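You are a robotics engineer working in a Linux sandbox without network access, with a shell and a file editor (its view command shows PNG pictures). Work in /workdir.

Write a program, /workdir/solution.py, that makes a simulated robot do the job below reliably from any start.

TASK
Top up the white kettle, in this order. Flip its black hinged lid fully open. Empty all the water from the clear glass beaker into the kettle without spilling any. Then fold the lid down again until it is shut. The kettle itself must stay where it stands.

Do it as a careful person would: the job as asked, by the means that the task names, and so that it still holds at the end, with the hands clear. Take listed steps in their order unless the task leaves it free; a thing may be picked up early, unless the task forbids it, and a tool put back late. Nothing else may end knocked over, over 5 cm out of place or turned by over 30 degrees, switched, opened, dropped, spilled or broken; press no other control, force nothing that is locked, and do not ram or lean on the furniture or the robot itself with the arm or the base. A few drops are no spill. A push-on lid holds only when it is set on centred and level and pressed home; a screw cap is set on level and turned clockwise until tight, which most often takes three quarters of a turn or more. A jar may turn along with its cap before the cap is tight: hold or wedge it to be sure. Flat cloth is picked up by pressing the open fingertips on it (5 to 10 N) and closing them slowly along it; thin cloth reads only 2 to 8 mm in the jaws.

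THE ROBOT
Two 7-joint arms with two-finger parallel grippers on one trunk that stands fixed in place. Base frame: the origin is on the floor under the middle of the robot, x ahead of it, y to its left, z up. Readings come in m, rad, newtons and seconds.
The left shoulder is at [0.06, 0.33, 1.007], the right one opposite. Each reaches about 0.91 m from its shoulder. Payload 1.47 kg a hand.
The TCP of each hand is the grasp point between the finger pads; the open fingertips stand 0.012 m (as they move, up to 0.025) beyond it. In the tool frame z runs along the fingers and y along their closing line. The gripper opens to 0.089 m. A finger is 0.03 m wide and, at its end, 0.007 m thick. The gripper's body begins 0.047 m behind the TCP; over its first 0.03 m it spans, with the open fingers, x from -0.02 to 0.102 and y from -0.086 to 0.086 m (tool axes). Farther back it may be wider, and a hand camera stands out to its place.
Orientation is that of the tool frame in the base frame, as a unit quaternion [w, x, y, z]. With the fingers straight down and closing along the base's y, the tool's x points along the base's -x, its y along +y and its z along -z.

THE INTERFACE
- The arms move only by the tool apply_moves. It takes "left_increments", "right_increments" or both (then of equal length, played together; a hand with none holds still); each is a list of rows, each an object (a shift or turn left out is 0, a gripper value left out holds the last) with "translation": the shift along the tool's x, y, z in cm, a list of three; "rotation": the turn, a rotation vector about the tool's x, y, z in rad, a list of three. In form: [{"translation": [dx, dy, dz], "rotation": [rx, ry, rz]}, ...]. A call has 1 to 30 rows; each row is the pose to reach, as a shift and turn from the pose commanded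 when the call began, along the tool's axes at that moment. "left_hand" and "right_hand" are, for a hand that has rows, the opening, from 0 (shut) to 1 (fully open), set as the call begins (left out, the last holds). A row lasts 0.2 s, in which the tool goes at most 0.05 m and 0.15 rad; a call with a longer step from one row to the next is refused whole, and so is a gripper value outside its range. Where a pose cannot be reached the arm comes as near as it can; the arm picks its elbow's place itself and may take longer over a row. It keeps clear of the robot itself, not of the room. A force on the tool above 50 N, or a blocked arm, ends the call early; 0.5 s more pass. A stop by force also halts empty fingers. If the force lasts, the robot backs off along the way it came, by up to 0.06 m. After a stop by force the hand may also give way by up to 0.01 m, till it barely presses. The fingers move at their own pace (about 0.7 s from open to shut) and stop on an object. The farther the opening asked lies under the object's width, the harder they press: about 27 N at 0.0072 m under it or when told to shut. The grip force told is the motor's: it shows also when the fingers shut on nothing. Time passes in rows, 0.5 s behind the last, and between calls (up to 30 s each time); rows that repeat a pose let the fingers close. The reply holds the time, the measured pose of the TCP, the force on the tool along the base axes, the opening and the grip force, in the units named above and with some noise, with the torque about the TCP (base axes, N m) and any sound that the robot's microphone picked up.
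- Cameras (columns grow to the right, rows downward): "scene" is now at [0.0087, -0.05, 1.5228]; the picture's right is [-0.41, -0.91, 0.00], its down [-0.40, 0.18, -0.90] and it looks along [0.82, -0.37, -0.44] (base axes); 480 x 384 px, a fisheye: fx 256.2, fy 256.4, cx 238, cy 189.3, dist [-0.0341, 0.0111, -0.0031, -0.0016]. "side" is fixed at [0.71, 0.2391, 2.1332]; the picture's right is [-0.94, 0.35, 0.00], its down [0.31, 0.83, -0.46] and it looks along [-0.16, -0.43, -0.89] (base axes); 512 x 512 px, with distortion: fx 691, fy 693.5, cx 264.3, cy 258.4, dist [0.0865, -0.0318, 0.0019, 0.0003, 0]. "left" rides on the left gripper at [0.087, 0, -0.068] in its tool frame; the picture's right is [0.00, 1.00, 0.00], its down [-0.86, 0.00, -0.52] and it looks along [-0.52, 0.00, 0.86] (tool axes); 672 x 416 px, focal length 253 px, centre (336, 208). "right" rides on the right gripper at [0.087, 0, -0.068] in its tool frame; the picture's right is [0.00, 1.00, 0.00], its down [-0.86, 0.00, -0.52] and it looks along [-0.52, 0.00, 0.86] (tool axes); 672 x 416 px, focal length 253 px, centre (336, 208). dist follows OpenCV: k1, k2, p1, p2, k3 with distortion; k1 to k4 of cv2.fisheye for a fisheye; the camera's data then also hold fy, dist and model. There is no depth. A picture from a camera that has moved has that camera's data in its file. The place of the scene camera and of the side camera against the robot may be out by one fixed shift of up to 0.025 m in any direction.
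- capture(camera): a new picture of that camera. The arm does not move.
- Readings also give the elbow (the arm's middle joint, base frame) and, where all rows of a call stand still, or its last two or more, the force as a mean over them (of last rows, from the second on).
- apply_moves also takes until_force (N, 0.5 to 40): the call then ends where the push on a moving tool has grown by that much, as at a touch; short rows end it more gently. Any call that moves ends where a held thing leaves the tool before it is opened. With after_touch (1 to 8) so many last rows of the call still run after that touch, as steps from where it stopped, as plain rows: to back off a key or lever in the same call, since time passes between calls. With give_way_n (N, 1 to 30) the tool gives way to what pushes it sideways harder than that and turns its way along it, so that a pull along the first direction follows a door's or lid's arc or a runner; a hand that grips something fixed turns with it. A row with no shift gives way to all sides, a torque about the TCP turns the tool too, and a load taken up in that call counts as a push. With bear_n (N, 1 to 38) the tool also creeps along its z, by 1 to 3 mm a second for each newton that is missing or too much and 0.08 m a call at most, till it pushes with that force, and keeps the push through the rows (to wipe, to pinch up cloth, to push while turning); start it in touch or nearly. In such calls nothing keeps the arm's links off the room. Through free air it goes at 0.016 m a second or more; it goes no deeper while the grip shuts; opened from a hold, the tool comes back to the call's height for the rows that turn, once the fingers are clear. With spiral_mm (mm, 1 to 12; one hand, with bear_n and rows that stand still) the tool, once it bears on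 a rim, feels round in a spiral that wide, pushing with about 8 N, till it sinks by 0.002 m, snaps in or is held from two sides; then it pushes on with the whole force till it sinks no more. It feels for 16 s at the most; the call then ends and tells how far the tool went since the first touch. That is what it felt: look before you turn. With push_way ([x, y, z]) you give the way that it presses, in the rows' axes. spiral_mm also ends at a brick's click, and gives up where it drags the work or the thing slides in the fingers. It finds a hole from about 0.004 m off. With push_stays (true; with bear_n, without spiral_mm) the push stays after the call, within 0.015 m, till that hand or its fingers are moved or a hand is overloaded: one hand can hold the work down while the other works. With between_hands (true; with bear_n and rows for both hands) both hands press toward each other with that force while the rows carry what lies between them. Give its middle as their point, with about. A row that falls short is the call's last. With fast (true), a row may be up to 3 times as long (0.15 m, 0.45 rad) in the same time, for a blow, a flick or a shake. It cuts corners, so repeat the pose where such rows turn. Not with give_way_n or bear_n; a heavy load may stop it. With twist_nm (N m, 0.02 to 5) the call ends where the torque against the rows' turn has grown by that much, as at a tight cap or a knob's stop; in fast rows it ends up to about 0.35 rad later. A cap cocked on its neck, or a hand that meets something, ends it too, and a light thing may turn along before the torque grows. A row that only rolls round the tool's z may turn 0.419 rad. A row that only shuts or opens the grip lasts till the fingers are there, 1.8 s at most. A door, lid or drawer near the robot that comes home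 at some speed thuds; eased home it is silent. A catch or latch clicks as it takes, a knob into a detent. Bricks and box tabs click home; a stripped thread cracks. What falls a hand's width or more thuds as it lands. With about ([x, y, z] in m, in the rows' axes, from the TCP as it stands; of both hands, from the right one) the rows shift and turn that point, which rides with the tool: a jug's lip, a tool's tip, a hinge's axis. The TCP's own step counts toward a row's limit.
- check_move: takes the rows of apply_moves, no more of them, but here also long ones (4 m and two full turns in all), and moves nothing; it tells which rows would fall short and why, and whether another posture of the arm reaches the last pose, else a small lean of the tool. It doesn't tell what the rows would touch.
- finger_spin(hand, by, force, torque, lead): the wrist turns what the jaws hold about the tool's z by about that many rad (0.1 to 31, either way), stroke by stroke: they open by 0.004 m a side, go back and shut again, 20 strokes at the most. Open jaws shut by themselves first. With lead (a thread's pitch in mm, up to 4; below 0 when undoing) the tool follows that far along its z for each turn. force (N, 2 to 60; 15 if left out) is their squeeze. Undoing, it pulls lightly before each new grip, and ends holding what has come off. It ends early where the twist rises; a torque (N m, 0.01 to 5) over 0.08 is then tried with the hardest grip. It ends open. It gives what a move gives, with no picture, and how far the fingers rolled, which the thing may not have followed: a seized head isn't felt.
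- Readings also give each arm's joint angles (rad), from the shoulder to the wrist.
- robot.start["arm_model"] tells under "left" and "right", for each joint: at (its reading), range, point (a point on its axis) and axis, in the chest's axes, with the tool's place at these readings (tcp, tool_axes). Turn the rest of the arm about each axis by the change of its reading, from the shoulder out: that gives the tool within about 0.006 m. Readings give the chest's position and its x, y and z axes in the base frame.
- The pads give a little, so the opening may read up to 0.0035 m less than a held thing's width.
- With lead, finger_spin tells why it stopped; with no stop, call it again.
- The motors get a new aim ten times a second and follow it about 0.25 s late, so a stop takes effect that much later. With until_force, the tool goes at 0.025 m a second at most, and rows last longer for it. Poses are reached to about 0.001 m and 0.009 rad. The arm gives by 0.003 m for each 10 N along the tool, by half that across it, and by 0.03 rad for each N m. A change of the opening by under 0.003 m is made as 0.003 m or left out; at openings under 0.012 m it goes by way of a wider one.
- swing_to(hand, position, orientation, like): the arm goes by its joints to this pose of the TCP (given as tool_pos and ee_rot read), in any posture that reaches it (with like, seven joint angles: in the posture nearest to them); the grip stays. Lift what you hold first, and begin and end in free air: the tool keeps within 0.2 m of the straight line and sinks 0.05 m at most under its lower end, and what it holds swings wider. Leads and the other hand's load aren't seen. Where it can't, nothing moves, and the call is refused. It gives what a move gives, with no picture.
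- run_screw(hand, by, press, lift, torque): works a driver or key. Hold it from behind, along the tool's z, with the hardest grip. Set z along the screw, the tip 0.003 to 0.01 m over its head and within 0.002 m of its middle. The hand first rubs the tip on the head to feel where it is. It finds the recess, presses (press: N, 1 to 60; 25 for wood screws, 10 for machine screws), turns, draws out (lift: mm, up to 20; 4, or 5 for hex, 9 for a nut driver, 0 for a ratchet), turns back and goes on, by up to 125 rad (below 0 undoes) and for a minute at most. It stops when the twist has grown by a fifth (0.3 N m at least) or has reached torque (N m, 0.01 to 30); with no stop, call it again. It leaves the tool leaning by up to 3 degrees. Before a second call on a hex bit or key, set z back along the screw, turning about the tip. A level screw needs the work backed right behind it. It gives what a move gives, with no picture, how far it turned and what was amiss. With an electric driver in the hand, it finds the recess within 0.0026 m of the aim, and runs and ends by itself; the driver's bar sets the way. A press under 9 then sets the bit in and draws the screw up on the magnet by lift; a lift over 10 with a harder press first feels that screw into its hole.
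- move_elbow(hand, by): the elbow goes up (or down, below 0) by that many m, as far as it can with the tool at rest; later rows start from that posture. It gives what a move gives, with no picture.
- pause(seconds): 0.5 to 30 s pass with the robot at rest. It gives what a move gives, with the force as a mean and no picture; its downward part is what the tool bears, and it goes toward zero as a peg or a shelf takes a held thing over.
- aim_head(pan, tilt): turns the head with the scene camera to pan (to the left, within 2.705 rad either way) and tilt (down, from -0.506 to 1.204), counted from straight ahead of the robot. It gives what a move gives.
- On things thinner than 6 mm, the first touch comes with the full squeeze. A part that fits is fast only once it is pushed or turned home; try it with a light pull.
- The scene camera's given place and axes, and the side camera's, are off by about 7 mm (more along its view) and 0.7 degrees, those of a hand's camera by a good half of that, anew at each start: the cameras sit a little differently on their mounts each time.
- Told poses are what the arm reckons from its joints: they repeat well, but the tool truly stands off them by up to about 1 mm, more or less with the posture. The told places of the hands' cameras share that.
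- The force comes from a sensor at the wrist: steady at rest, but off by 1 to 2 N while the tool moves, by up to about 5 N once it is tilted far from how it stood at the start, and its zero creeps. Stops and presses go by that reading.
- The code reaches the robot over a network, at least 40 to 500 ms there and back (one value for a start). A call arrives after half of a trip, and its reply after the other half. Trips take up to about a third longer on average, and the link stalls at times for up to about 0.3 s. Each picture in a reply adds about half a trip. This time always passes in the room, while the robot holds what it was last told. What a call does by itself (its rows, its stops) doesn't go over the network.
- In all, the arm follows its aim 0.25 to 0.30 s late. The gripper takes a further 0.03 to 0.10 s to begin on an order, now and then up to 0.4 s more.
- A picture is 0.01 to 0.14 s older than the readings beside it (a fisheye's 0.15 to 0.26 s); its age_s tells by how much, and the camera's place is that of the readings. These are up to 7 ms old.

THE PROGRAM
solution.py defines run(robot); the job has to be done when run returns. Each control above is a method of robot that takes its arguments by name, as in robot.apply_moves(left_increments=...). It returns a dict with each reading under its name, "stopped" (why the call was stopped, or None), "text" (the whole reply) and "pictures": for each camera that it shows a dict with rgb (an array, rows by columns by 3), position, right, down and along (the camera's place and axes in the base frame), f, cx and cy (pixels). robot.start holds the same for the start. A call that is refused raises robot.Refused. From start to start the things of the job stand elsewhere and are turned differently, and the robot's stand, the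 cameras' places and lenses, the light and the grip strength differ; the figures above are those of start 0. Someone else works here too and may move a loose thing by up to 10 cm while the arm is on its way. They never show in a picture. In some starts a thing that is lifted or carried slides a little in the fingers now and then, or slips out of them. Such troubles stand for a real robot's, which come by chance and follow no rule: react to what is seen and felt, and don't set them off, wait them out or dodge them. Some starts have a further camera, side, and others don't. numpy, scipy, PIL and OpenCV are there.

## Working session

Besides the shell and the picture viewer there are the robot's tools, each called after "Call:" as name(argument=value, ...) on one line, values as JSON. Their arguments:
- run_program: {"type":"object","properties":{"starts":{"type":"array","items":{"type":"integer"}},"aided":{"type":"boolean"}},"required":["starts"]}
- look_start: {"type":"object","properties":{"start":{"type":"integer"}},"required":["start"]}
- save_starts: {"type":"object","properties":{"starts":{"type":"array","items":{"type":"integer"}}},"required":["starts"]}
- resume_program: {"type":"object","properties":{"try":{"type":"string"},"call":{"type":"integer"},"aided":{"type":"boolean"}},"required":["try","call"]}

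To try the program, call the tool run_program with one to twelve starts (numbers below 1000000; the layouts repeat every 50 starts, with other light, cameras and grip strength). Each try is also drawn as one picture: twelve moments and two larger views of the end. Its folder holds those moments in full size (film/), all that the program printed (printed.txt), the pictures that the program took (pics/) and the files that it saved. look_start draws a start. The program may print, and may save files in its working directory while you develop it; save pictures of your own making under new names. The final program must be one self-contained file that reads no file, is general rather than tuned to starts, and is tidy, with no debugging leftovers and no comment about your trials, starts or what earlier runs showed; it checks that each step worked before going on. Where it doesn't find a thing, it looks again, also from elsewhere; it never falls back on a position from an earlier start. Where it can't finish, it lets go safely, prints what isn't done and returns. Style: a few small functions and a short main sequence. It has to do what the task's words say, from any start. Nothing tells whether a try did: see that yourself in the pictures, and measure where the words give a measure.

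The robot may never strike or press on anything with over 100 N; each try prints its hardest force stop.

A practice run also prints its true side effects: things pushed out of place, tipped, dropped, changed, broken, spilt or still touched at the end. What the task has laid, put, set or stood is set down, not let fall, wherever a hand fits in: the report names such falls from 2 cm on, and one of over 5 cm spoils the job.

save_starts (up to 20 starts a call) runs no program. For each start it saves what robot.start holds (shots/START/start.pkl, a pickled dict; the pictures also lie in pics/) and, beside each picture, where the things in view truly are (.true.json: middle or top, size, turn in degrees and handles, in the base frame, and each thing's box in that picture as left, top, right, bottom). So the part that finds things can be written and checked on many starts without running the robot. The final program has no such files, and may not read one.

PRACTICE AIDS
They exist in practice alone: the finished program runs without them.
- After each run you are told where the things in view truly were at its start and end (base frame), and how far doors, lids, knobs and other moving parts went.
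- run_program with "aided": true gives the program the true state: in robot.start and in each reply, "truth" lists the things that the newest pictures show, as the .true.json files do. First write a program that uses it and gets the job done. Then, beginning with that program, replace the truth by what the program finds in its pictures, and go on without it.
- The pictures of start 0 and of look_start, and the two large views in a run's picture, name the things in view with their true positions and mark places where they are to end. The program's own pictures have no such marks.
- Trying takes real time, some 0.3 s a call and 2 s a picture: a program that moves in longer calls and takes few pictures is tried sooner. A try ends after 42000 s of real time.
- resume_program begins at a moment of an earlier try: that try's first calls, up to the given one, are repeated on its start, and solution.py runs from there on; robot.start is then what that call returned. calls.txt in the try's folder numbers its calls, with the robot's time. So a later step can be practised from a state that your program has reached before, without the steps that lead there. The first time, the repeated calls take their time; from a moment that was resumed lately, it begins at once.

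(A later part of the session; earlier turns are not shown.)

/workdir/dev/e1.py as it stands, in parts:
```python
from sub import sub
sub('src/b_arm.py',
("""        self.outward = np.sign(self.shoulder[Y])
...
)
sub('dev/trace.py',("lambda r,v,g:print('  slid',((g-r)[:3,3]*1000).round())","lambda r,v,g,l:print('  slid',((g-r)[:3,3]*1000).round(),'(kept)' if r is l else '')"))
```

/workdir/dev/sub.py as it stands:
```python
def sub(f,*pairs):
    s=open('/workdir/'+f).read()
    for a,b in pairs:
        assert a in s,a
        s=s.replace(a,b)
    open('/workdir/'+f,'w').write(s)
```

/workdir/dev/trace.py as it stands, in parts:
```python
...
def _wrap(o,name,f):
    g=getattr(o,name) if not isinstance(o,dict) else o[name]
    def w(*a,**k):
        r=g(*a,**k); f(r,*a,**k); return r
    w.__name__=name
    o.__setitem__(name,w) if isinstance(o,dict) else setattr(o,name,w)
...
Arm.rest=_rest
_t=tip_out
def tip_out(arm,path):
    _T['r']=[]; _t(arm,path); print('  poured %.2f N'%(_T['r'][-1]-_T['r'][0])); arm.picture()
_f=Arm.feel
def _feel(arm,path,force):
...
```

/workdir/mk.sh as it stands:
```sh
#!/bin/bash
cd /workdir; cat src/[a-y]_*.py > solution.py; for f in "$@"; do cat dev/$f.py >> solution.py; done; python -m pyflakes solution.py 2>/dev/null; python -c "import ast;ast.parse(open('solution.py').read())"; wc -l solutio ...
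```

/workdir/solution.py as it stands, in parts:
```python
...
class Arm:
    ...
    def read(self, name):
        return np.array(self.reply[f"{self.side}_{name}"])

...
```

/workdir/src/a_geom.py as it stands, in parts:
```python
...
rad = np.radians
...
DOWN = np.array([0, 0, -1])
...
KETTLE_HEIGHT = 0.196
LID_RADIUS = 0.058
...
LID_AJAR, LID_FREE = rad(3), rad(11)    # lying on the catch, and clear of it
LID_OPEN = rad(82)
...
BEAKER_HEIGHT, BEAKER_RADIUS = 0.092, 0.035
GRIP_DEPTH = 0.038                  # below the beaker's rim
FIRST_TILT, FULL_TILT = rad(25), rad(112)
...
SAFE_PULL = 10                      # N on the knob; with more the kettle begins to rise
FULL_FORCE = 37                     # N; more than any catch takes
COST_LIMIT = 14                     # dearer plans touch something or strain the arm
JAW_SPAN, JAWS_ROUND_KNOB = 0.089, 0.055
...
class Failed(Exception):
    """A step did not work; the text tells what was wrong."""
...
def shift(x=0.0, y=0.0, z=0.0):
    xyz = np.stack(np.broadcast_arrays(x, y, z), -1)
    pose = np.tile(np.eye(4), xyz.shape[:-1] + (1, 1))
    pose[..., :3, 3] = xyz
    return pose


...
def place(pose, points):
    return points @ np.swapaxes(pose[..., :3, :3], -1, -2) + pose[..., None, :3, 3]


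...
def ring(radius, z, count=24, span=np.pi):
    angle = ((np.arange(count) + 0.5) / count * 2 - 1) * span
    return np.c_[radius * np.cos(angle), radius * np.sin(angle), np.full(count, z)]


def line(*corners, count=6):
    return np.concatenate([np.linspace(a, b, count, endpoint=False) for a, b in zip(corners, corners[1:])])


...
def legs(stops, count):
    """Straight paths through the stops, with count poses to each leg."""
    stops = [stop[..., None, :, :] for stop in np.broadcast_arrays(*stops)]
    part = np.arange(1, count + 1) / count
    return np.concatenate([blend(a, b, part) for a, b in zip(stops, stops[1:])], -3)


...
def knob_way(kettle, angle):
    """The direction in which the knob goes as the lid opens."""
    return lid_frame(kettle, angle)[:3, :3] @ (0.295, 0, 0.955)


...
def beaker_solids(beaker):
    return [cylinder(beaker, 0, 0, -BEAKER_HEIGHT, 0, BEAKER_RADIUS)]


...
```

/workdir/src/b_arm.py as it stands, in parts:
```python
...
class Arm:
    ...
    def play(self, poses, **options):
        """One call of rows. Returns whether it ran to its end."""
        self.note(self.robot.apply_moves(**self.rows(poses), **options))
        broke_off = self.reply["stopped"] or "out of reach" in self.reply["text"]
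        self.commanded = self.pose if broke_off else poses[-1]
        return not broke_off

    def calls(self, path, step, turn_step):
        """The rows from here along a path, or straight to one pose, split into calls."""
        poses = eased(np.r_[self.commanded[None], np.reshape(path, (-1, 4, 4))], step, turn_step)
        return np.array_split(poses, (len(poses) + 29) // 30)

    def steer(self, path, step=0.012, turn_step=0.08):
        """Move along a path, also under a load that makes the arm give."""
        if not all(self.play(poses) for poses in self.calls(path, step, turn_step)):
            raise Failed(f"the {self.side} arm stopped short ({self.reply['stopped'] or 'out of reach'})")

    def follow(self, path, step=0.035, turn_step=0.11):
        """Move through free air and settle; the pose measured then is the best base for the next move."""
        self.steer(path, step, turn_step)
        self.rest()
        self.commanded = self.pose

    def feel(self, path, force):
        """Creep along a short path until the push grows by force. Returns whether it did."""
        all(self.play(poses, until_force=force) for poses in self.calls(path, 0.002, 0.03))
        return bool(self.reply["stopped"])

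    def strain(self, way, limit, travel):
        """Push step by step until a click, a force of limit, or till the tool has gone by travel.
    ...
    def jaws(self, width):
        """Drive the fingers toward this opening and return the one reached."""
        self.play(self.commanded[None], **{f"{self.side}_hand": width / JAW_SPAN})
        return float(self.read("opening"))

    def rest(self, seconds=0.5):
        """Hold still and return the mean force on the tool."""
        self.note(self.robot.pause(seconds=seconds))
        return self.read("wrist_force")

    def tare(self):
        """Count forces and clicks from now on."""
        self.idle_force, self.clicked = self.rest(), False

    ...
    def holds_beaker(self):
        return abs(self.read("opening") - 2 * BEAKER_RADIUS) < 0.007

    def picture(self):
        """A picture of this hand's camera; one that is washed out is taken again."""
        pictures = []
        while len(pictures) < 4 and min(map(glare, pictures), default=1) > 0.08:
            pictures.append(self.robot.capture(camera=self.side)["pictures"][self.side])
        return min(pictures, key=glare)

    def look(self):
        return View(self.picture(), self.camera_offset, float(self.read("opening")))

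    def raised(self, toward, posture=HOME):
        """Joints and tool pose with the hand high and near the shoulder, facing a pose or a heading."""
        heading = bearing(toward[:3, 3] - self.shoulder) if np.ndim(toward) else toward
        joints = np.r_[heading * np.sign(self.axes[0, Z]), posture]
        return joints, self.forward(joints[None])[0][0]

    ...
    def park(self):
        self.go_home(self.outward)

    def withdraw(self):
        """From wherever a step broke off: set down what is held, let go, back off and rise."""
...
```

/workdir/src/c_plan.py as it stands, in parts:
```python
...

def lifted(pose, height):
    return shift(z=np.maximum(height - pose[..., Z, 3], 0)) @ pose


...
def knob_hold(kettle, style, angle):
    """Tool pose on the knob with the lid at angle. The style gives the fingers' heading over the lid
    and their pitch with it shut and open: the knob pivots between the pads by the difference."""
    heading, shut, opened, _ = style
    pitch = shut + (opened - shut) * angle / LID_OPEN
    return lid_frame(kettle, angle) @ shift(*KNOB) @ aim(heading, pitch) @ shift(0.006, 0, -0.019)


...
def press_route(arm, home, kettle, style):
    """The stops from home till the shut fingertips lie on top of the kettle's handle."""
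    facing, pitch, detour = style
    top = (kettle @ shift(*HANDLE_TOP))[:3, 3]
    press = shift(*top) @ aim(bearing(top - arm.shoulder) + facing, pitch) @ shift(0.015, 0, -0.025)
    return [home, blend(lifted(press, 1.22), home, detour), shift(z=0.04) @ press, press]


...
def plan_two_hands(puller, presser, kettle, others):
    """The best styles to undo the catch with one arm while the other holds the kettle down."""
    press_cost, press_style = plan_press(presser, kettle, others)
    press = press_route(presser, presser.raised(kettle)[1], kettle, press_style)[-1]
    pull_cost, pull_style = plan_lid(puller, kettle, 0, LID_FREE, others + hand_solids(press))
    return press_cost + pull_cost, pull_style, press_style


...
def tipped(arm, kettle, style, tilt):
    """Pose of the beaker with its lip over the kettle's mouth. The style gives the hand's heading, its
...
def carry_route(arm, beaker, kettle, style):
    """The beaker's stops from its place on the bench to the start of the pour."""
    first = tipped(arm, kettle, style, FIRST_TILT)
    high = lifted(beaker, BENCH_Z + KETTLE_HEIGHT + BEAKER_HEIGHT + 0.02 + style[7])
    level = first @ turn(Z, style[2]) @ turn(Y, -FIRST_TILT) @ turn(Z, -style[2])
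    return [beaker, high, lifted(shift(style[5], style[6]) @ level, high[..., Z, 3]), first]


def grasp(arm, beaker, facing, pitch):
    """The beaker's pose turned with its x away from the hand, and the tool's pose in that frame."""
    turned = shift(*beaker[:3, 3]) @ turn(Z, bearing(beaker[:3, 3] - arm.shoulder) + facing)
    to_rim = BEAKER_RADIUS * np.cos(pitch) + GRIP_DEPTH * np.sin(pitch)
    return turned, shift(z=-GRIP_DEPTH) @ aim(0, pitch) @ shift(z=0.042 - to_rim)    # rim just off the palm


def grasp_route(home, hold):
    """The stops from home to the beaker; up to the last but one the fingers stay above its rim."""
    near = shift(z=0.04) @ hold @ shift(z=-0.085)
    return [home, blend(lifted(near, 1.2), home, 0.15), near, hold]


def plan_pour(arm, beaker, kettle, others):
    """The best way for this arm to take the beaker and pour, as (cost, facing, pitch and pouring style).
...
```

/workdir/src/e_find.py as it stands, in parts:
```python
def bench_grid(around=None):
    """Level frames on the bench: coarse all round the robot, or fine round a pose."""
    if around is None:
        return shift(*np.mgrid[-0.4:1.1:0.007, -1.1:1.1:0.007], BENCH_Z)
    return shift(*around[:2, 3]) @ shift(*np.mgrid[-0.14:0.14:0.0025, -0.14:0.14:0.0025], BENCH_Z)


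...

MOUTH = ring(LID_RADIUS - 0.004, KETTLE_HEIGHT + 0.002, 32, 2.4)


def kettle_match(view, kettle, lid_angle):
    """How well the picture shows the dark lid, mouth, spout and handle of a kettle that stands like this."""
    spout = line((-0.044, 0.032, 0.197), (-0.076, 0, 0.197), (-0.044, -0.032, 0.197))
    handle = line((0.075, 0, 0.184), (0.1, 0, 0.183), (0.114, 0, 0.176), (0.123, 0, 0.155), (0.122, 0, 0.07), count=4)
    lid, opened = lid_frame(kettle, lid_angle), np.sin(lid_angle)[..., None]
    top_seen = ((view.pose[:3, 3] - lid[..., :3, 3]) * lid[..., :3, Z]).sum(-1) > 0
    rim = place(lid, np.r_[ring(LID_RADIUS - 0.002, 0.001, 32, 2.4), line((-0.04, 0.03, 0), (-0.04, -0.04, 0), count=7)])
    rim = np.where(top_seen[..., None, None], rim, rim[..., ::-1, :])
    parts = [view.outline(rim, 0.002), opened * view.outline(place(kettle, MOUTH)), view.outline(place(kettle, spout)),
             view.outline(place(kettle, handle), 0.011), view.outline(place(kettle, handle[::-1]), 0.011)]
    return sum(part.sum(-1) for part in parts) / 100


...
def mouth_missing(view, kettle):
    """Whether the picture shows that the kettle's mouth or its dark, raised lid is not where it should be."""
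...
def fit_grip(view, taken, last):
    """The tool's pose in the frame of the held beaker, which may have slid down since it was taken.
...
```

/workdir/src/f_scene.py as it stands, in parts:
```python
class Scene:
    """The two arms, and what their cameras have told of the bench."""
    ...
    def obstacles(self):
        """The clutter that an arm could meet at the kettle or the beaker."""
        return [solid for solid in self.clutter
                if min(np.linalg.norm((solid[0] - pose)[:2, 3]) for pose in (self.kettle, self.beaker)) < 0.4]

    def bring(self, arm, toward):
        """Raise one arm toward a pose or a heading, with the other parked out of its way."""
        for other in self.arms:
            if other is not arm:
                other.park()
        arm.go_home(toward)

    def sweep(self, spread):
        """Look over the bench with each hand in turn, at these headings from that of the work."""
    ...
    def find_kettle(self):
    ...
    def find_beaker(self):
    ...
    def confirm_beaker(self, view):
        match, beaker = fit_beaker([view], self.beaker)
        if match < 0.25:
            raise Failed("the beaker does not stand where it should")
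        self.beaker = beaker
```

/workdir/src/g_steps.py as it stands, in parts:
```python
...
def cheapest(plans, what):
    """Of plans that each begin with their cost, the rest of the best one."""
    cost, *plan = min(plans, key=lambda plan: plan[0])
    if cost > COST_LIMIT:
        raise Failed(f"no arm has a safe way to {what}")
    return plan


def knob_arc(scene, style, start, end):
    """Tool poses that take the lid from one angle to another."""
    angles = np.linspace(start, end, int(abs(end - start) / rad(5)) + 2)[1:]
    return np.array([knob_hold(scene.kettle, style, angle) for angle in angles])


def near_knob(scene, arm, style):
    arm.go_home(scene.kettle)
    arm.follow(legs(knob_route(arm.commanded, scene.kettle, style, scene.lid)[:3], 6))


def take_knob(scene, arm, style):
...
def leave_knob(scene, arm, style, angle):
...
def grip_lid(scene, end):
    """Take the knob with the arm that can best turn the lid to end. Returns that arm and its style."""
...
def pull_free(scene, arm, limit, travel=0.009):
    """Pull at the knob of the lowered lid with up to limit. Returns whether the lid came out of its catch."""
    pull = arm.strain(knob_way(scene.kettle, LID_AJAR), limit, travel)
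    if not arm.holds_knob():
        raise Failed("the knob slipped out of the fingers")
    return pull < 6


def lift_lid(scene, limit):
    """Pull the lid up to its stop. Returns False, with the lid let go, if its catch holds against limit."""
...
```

```bash
cd /workdir; ./mk.sh; awk 'length>120{print FILENAME":"FNR": "length": "$0}' src/*.py; python - <<'EOF'
import ast,re,collections
s=open('/workdir/solution.py').read(); t=ast.parse(s)
defs=[n.name for n in ast.walk(t) if isinstance(n,(ast.FunctionDef,ast.ClassDef))]
defs+=[x.id for n in t.body if isinstance(n,ast.Assign) for tg in n.targets for x in ast.walk(tg) if isinstance(x,ast.Name)]
defs+=[n.attr for n in ast.walk(t) if isinstance(n,ast.Attribute) and isinstance(n.ctx,ast.Store)]
used={n.id for n in ast.walk(t) if isinstance(n,ast.Name) and isinstance(n.ctx,ast.Load)}|{n.attr for n in ast.walk(t) if isinstance(n,ast.Attribute) and isinstance(n.ctx,ast.Load)}
print('unused',set(defs)-used)
for f in ast.walk(t):
    if isinstance(f,ast.FunctionDef):
        st={n.id for n in ast.walk(f) if isinstance(n,ast.Name) and isinstance(n.ctx,ast.Store)}|{a.arg for a in f.args.args}
        ld={n.id for n in ast.walk(f) if isinstance(n,ast.Name) and isinstance(n.ctx,ast.Load)}
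        if st-ld-{'_'}: print(f.name,st-ld)
        if f.end_lineno-f.lineno>20: print('long',f.name,f.end_lineno-f.lineno+1)
EOF
cat src/g_steps.py
```

```text
1093 solution.py
09:22:40
src/d_see.py:56: 122:         values = [cv2.remap(image, part, None, cv2.INTER_LINEAR) for part in np.array_split(flat, len(flat) // 30000 + 1)]
src/e_find.py:24: 121:     rim = place(lid, np.r_[ring(LID_RADIUS - 0.002, 0.001, 32, 2.4), line((-0.04, 0.03, 0), (-0.04, -0.04, 0), count=7)])
unused {'run', '__init__'}
long plan_pour 23
long undo_catch 26
long empty_beaker 23
long rehearse 24
# ---------------------------------------------------------------- the job

def cheapest(plans, what):
    """Of plans that each begin with their cost, the rest of the best one."""
    cost, *plan = min(plans, key=lambda plan: plan[0])
    if cost > COST_LIMIT:
        raise Failed(f"no arm has a safe way to {what}")
    return plan


def knob_arc(scene, style, start, end):
    """Tool poses that take the lid from one angle to another."""
    angles = np.linspace(start, end, int(abs(end - start) / rad(5)) + 2)[1:]
    return np.array([knob_hold(scene.kettle, style, angle) for angle in angles])


def near_knob(scene, arm, style):
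    arm.go_home(scene.kettle)
    arm.follow(legs(knob_route(arm.commanded, scene.kettle, style, scene.lid)[:3], 6))


def take_knob(scene, arm, style):
    arm.jaws(JAWS_ROUND_KNOB)
    arm.follow(knob_route(arm.commanded, scene.kettle, style, scene.lid)[2:], 0.012)
    arm.tare()
    arm.jaws(0.013)
    if not arm.holds_knob():
        raise Failed("the fingers missed the knob")


def leave_knob(scene, arm, style, angle):
    scene.lid = angle
    back = knob_route(arm.raised(scene.kettle)[1], scene.kettle, style, angle)[2::-1]
    arm.jaws(JAWS_ROUND_KNOB)
    arm.follow(back[0], 0.015)
    arm.follow(legs(back, 6))
    arm.jaws(JAW_SPAN)


def grip_lid(scene, end):
    """Take the knob with the arm that can best turn the lid to end. Returns that arm and its style."""
    others = scene.obstacles() + beaker_solids(scene.beaker)
    style, arm = cheapest([(*plan_lid(arm, scene.kettle, scene.lid, end, others), arm) for arm in scene.arms],
                          "turn the lid")
    scene.bring(arm, scene.kettle)
    near_knob(scene, arm, style)
    scene.confirm_kettle(arm.look())
    take_knob(scene, arm, style)
    return arm, style


def pull_free(scene, arm, limit, travel=0.009):
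    """Pull at the knob of the lowered lid with up to limit. Returns whether the lid came out of its catch."""
    pull = arm.strain(knob_way(scene.kettle, LID_AJAR), limit, travel)
    if not arm.holds_knob():
        raise Failed("the knob slipped out of the fingers")
    return pull < 6


def lift_lid(scene, limit):
    """Pull the lid up to its stop. Returns False, with the lid let go, if its catch holds against limit."""
    arm, style = grip_lid(scene, LID_OPEN)
    if scene.lid < LID_FREE and not pull_free(scene, arm, limit):
        arm.steer(knob_hold(scene.kettle, style, scene.lid), 0.004)
        leave_knob(scene, arm, style, scene.lid)
        return False
    arm.steer(knob_arc(scene, style, max(scene.lid, LID_FREE), LID_OPEN - rad(6)))
    arm.tare()
    arm.steer(knob_hold(scene.kettle, style, LID_OPEN - rad(2)))
    way = knob_way(scene.kettle, LID_OPEN)
    arm.strain(way, 1.6, 0.006)
    arm.steer(shift(*-0.002 * way) @ arm.commanded)
    leave_knob(scene, arm, style, LID_OPEN)
    return True


def undo_catch(scene):
    """Pull the lid out of a stiff catch while the other hand, if it can get there, holds the kettle down."""
    others = scene.obstacles() + beaker_solids(scene.beaker)
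    plans = [(*plan_two_hands(*pair, scene.kettle, others), *pair) for pair in (scene.arms, scene.arms[::-1])]
    scene.two_hand_tries += 1
    if scene.two_hand_tries > 2 or min(plan[0] for plan in plans) > COST_LIMIT:
        return
    style, press_style, arm, helper = cheapest(plans, "hold the kettle down")
    scene.bring(helper, scene.kettle)
    helper.jaws(0)
    route = press_route(helper, helper.commanded, scene.kettle, press_style)
    helper.follow(legs(route[:3], 6))
    helper.tare()
    if not helper.feel(shift(z=-0.015) @ route[3], 3) or helper.strain(DOWN, 20, 0.01) < 15:
        raise Failed("the helping hand found no hold on the handle")
    near_knob(scene, arm, style)
    take_knob(scene, arm, style)
    freed = pull_free(scene, arm, FULL_FORCE, 0.013)
    arm.steer(knob_hold(scene.kettle, style, LID_AJAR + rad(1) if freed else 0), 0.004)
    leave_knob(scene, arm, style, LID_AJAR)
    arm.park()
    helper.follow(route[2], 0.015)
    helper.follow(legs(route[2::-1], 6))
    helper.jaws(JAW_SPAN)
    if not freed:
        raise Failed("the catch does not give")


def survey(scene):
    for arm in scene.arms:
        arm.park()
    scene.sweep(np.array([-0.4, 0, 0.4]))
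    scene.find_kettle()
    scene.find_beaker()


def open_lid(scene):
    if scene.opened and scene.lid == LID_OPEN:
        return
    if not lift_lid(scene, SAFE_PULL):
        undo_catch(scene)
        lift_lid(scene, FULL_FORCE)
    scene.find_kettle()
    scene.opened = scene.lid == LID_OPEN
    if not scene.opened:
        raise Failed(f"the lid stands at only {np.degrees(scene.lid):.0f} degrees")


def take_beaker(scene):
    """Grip the beaker. Returns the arm, the beaker's pose, the tool's pose in its frame and the pouring style."""
    settings, arm = cheapest([(*plan_pour(arm, scene.beaker, scene.kettle, scene.obstacles()), arm)
                              for arm in scene.arms], "pour")
    scene.bring(arm, scene.beaker)
    beaker, grip = grasp(arm, scene.beaker, *settings[:2])
    arm.follow(legs(grasp_route(arm.commanded, beaker @ grip)[:3], 6))
    scene.confirm_beaker(arm.look())
    beaker, grip = grasp(arm, scene.beaker, *settings[:2])
    arm.follow(grasp_route(arm.commanded, beaker @ grip)[2:], 0.015)
    arm.jaws(2 * BEAKER_RADIUS - 0.015)
    if not arm.holds_beaker():
        raise Failed("the fingers missed the beaker")
    return arm, beaker, grip, settings[2:]


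def tip_out(arm, path):
    """Tip the beaker along the path, let it drain and come back; twice unless it has got lighter."""
    arm.follow(path[0], 0.01)
    full = arm.rest(1)[Z]
    for _ in range(2):
        if not arm.play(path[1:]):
            raise Failed(f"the pour broke off ({arm.reply['stopped'] or 'out of reach'})")
        arm.rest(2.5)
        arm.follow(path[::-1])
        if arm.rest(1)[Z] > full + 0.25:
            return
    print("The beaker was turned over twice, though its weight hardly changed.")


def put_back(scene, arm, path, grip, hold):
    """Carry the beaker back along its path from wherever it is, set it down by touch and let go.
    The tool took it at hold, and will stand higher if it has slid."""
    nearest = np.linalg.norm(path @ grip - arm.commanded, axis=(1, 2)).argmin()
    arm.follow(path[max(nearest, 2):1:-1] @ grip, 0.03, 0.1)
    arm.follow(shift(z=0.038) @ hold, 0.02)
    if not arm.feel(shift(z=-0.012) @ hold, 2):
        raise Failed("the beaker did not come to stand")
    arm.jaws(JAW_SPAN)
    back = grasp_route(arm.raised(path[0])[1], arm.commanded)[2::-1]
    arm.follow(back[0], 0.015)
    scene.confirm_beaker(arm.look())
    arm.follow(legs(back, 6))


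def empty_beaker(scene):
    if scene.poured:
        return
    open_lid(scene)
    scene.find_beaker()
    arm, beaker, taken, style = take_beaker(scene)
    stops, grip = carry_route(arm, beaker, scene.kettle, style), taken
    pour = np.array([tipped(arm, scene.kettle, style, tilt) for tilt in np.linspace(FIRST_TILT, FULL_TILT, 16)])
    try:
        for stop in stops[1:]:
            arm.follow(legs([arm.commanded @ np.linalg.inv(grip), stop], 6) @ grip, 0.02, 0.07)
            view = arm.look()
            grip = fit_grip(view, taken, grip)
            if not arm.holds_beaker() or grip[Z, 3] > -0.012:
                raise Failed("the beaker is sliding out of the fingers")
        if mouth_missing(view, scene.kettle):
            raise Failed("the kettle's mouth is not under the beaker")
        tip_out(arm, pour @ grip)
        scene.poured = True
    finally:
        arm.rest()
        if arm.holds_beaker():
            put_back(scene, arm, np.r_[beaker[None], legs(stops, 6), pour[1:]], grip, beaker @ taken)


def shut_lid(scene):
    scene.find_kettle()
    if scene.lid or not scene.latched:
        arm, style = grip_lid(scene, 0)
        arm.steer(knob_arc(scene, style, scene.lid, LID_AJAR))
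        push = arm.strain(-knob_way(scene.kettle, 0), FULL_FORCE, 0.03)
        scene.latched = arm.clicked or push > FULL_FORCE
        arm.steer(knob_hold(scene.kettle, style, 0))
        leave_knob(scene, arm, style, 0.0)
        scene.find_kettle()
    if scene.lid or not scene.latched:
        raise Failed("the lid has not clicked shut")


def clear_hands(scene):
    for arm in scene.arms:
        arm.park()


def attempt(scene, step, refused):
    """Do a step. After a failure let go, look at the kettle anew and try again. Returns whether it worked."""
    for retry in range(4):
        try:
            if retry and scene.beaker is not None:
                scene.find_kettle()
            step(scene)
            return True
        except (Failed, refused) as reason:
            print(f"{step.__name__}: {reason}")
            for arm in scene.arms:
                with suppress(refused):
                    arm.withdraw()
    return False


def run(robot):
    scene = Scene(robot)
    steps = [survey, open_lid, empty_beaker, shut_lid, clear_hands]
    while steps and attempt(scene, steps[0], robot.Refused):
        steps.pop(0)
    print("Not done: " + ", ".join(step.__name__ for step in steps) if steps else "The kettle is topped up and shut.")
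```

```bash
cd /workdir/dev; cp -r ../src /tmp/src_before_tidy; python - <<'EOF'
from sub import sub
import re
sub('src/d_see.py',('''        values = [cv2.remap(image, part, None, cv2.INTER_LINEAR) for part in np.array_split(flat, len(flat) // 30000 + 1)]
''','''        parts = np.array_split(flat, len(flat) // 30000 + 1)
        values = [cv2.remap(image, part, None, cv2.INTER_LINEAR) for part in parts]
'''))
sub('src/e_find.py',
('''    rim = place(lid, np.r_[ring(LID_RADIUS - 0.002, 0.001, 32, 2.4), line((-0.04, 0.03, 0), (-0.04, -0.04, 0), count=7)])
    rim = np.where(top_seen[..., None, None], rim, rim[..., ::-1, :])
''','''    rim = np.where(top_seen[..., None, None], place(lid, LID_RIM), place(lid, LID_RIM[::-1]))
'''),
('''MOUTH = ring(LID_RADIUS - 0.004, KETTLE_HEIGHT + 0.002, 32, 2.4)


''',''),
('''    spout = line((-0.044, 0.032, 0.197), (-0.076, 0, 0.197), (-0.044, -0.032, 0.197))
    handle = line((0.075, 0, 0.184), (0.1, 0, 0.183), (0.114, 0, 0.176), (0.123, 0, 0.155), (0.122, 0, 0.07), count=4)
''',''),
("place(kettle, spout)","place(kettle, SPOUT)"),("place(kettle, handle)","place(kettle, HANDLE)"),("place(kettle, handle[::-1])","place(kettle, HANDLE[::-1])"),
('def bench_grid(','''# ---------------------------------------------------------------- finding things

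LID_RIM = np.r_[ring(LID_RADIUS - 0.002, 0.001, 32, 2.4), line((-0.04, 0.03, 0), (-0.04, -0.04, 0), count=7)]
MOUTH = ring(LID_RADIUS - 0.004, KETTLE_HEIGHT + 0.002, 32, 2.4)
SPOUT = line((-0.044, 0.032, 0.197), (-0.076, 0, 0.197), (-0.044, -0.032, 0.197))
HANDLE = line((0.075, 0, 0.184), (0.1, 0, 0.183), (0.114, 0, 0.176), (0.123, 0, 0.155), (0.122, 0, 0.07), count=4)


def bench_grid('''))
sub('src/b_arm.py',('''        all(self.play(poses, until_force=force) for poses in self.calls(path, 0.002, 0.03))
''','''        for poses in self.calls(path, 0.002, 0.03):
            if not self.play(poses, until_force=force):
                break
'''))
s=open('/workdir/src/g_steps.py').read()
head=s[:s.index('def undo_catch')].replace('the job\n','the lid\n')
cheap=head[head.index('def cheapest'):head.index('def knob_arc')]
head=head.replace(cheap,'')
sub('src/c_plan.py',('def lifted(',cheap+'def lifted('))
open('/workdir/src/g_steps.py','w').write(head+'''def hold_down(scene, helper, style):
    """Press the shut fingers on top of the kettle's handle. Returns the stops of their way back."""
    scene.bring(helper, scene.kettle)
    helper.jaws(0)
    route = press_route(helper, helper.commanded, scene.kettle, style)
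    helper.follow(legs(route[:3], 6))
    helper.tare()
    if not helper.feel(shift(z=-0.015) @ route[3], 3) or helper.strain(DOWN, 20, 0.01) < 15:
        raise Failed("the helping hand found no hold on the handle")
    return route[2::-1]


def undo_catch(scene):
    """Pull the lid out of a stiff catch while the other hand, if it can get there, holds the kettle down."""
    others = scene.obstacles() + beaker_solids(scene.beaker)
    plans = [(*plan_two_hands(*pair, scene.kettle, others), *pair) for pair in (scene.arms, scene.arms[::-1])]
    scene.two_hand_tries += 1
    if scene.two_hand_tries > 2 or min(plan[0] for plan in plans) > COST_LIMIT:
        return
    style, press_style, arm, helper = cheapest(plans, "hold the kettle down")
    back = hold_down(scene, helper, press_style)
    near_knob(scene, arm, style)
    take_knob(scene, arm, style)
    freed = pull_free(scene, arm, FULL_FORCE, 0.013)
    arm.steer(knob_hold(scene.kettle, style, LID_AJAR + rad(1) if freed else 0), 0.004)
    leave_knob(scene, arm, style, LID_AJAR)
    arm.park()
    helper.retreat(back)
    if not freed:
        raise Failed("the catch does not give")


def lower_lid(scene):
    """Fold the lid down and press it into its catch."""
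    arm, style = grip_lid(scene, 0)
    arm.steer(knob_arc(scene, style, scene.lid, LID_AJAR))
    push = arm.strain(-knob_way(scene.kettle, 0), FULL_FORCE, 0.03)
    scene.latched = arm.clicked or push > FULL_FORCE
    arm.steer(knob_hold(scene.kettle, style, 0))
    leave_knob(scene, arm, style, 0.0)


# ---------------------------------------------------------------- the beaker

class HeldBeaker:
    """The beaker in a hand, with its way to the kettle and back. A grip is the tool's pose in its frame."""

    def __init__(self, scene, arm, pose, grip, style):
        self.scene, self.arm, self.first_grip, self.grip = scene, arm, grip, grip
        self.stops = carry_route(arm, pose, scene.kettle, style)
        tilts = np.linspace(FIRST_TILT, FULL_TILT, 16)
        self.pour = np.array([tipped(arm, scene.kettle, style, tilt) for tilt in tilts])

    def carry(self):
        """Bring it over the kettle's mouth, looking at each stop how it sits in the fingers."""
        for stop in self.stops[1:]:
            self.arm.follow(legs([self.arm.commanded @ np.linalg.inv(self.grip), stop], 6) @ self.grip, 0.02, 0.07)
            view = self.arm.look()
            self.grip = fit_grip(view, self.first_grip, self.grip)
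            if not self.arm.holds_beaker() or self.grip[Z, 3] > -0.012:
                raise Failed("the beaker is sliding out of the fingers")
        if mouth_missing(view, self.scene.kettle):
            raise Failed("the kettle's mouth is not under the beaker")

    def tip_out(self):
        """Tip it over, let it drain and come back; twice unless it has got lighter."""
        arm, path = self.arm, self.pour @ self.grip
        arm.follow(path[0], 0.01)
        full = arm.rest(1)[Z]
        for _ in range(2):
            if not arm.play(path[1:]):
                raise Failed(f"the pour broke off ({arm.reply['stopped'] or 'out of reach'})")
            arm.rest(2.5)
            arm.follow(path[::-1])
            poured = arm.rest(1)[Z] - full
            if poured > 0.25:
                print(f"Poured about {poured * 100:.0f} ml.")
                return
        print("Not confirmed: the beaker was turned over twice, but it did not get lighter.")

    def put_back(self):
        """Unless it is lost, carry it back from wherever it is, set it down by touch and let go."""
        arm, hold = self.arm, self.stops[0] @ self.first_grip
        arm.rest()
        if not arm.holds_beaker():
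            return
        path = np.r_[legs(self.stops, 6)[1:], self.pour[1:]] @ self.grip
        nearest = np.linalg.norm(path - arm.commanded, axis=(1, 2)).argmin()
        arm.follow(path[nearest::-1], 0.03, 0.1)
        arm.follow(shift(z=GRIP_DEPTH) @ hold, 0.02)
        if not arm.feel(shift(z=-0.012) @ hold, 2):
            raise Failed("the beaker did not come to stand")
        arm.jaws(JAW_SPAN)
        back = grasp_route(arm.raised(self.stops[0])[1], arm.commanded)[2::-1]
        arm.follow(back[0], 0.015)
        self.scene.confirm_beaker(arm.look())
        arm.follow(legs(back, 6))


def take_beaker(scene):
    """Grip the beaker with the arm that can best pour from it."""
    settings, arm = cheapest([(*plan_pour(arm, scene.beaker, scene.kettle, scene.obstacles()), arm)
                              for arm in scene.arms], "pour")
    scene.bring(arm, scene.beaker)
    beaker, grip = grasp(arm, scene.beaker, *settings[:2])
    arm.follow(legs(grasp_route(arm.commanded, beaker @ grip)[:3], 6))
    scene.confirm_beaker(arm.look())
    beaker, grip = grasp(arm, scene.beaker, *settings[:2])
    arm.follow(grasp_route(arm.commanded, beaker @ grip)[2:], 0.015)
    arm.jaws(2 * BEAKER_RADIUS - 0.015)
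    if not arm.holds_beaker():
        raise Failed("the fingers missed the beaker")
    return HeldBeaker(scene, arm, beaker, grip, settings[2:])


# ---------------------------------------------------------------- the job

def clear_hands(scene):
    for arm in scene.arms:
        arm.park()


def find_things(scene):
    clear_hands(scene)
    scene.sweep(np.array([-0.4, 0, 0.4]))
    scene.find_kettle()
    scene.find_beaker()


def open_lid(scene):
    if scene.opened and scene.lid == LID_OPEN:
        return
    if not lift_lid(scene, SAFE_PULL):
        undo_catch(scene)
        lift_lid(scene, FULL_FORCE)
    scene.find_kettle()
    scene.opened = scene.lid == LID_OPEN
    if not scene.opened:
        raise Failed(f"the lid stands at only {np.degrees(scene.lid):.0f} degrees")


def empty_beaker(scene):
    if scene.poured:
        return
    open_lid(scene)
    scene.find_beaker()
    beaker = take_beaker(scene)
    try:
        beaker.carry()
        beaker.tip_out()
        scene.poured = True
    finally:
        beaker.put_back()


def shut_lid(scene):
    scene.find_kettle()
    if scene.lid or not scene.latched:
        lower_lid(scene)
        scene.find_kettle()
    if scene.lid or not scene.latched:
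        raise Failed("the lid has not clicked shut")


def attempt(scene, step, refused):
    """Do a step. After a failure let go, look at the kettle anew and try again. Returns whether it worked."""
    for retry in range(4):
        try:
            if retry and scene.beaker is not None:
                scene.find_kettle()
            step(scene)
            return True
        except (Failed, refused) as reason:
            print(f"{step.__name__}: {reason}")
            for arm in scene.arms:
                with suppress(refused):
                    arm.withdraw()
    return False


def run(robot):
    scene = Scene(robot)
    steps = [find_things, open_lid, empty_beaker, shut_lid, clear_hands]
    while steps and attempt(scene, steps[0], robot.Refused):
        steps.pop(0)
    print("Not done: " + ", ".join(step.__name__ for step in steps) if steps else "All steps are through.")
''')
sub('src/g_steps.py',('''    arm.jaws(JAWS_ROUND_KNOB)
    arm.follow(back[0], 0.015)
    arm.follow(legs(back, 6))
    arm.jaws(JAW_SPAN)
''','''    arm.jaws(JAWS_ROUND_KNOB)
    arm.retreat(back)
'''))
sub('src/b_arm.py',('''    def feel(self''','''    def retreat(self, stops):
        """Back off slowly to the first stop, go on through the others and open the jaws."""
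        self.follow(stops[0], 0.015)
        self.follow(legs(stops, 6))
        self.jaws(JAW_SPAN)

    def feel(self'''))
sub('dev/trace.py',('''_t=tip_out
def tip_out(arm,path):
    _T['r']=[]; _t(arm,path); print('  poured %.2f N'%(_T['r'][-1]-_T['r'][0])); arm.picture()
''','''_wrap(HeldBeaker,'tip_out',lambda r,h:h.arm.picture())
'''))
EOF
cd ..; ./mk.sh; awk 'length>120{print FILENAME":"FNR": "length": "$0}' src/*.py; ./mk.sh trace; python -c "import solution"
```

```text
1129 solution.py
09:23:07
1181 solution.py
09:23:08
```

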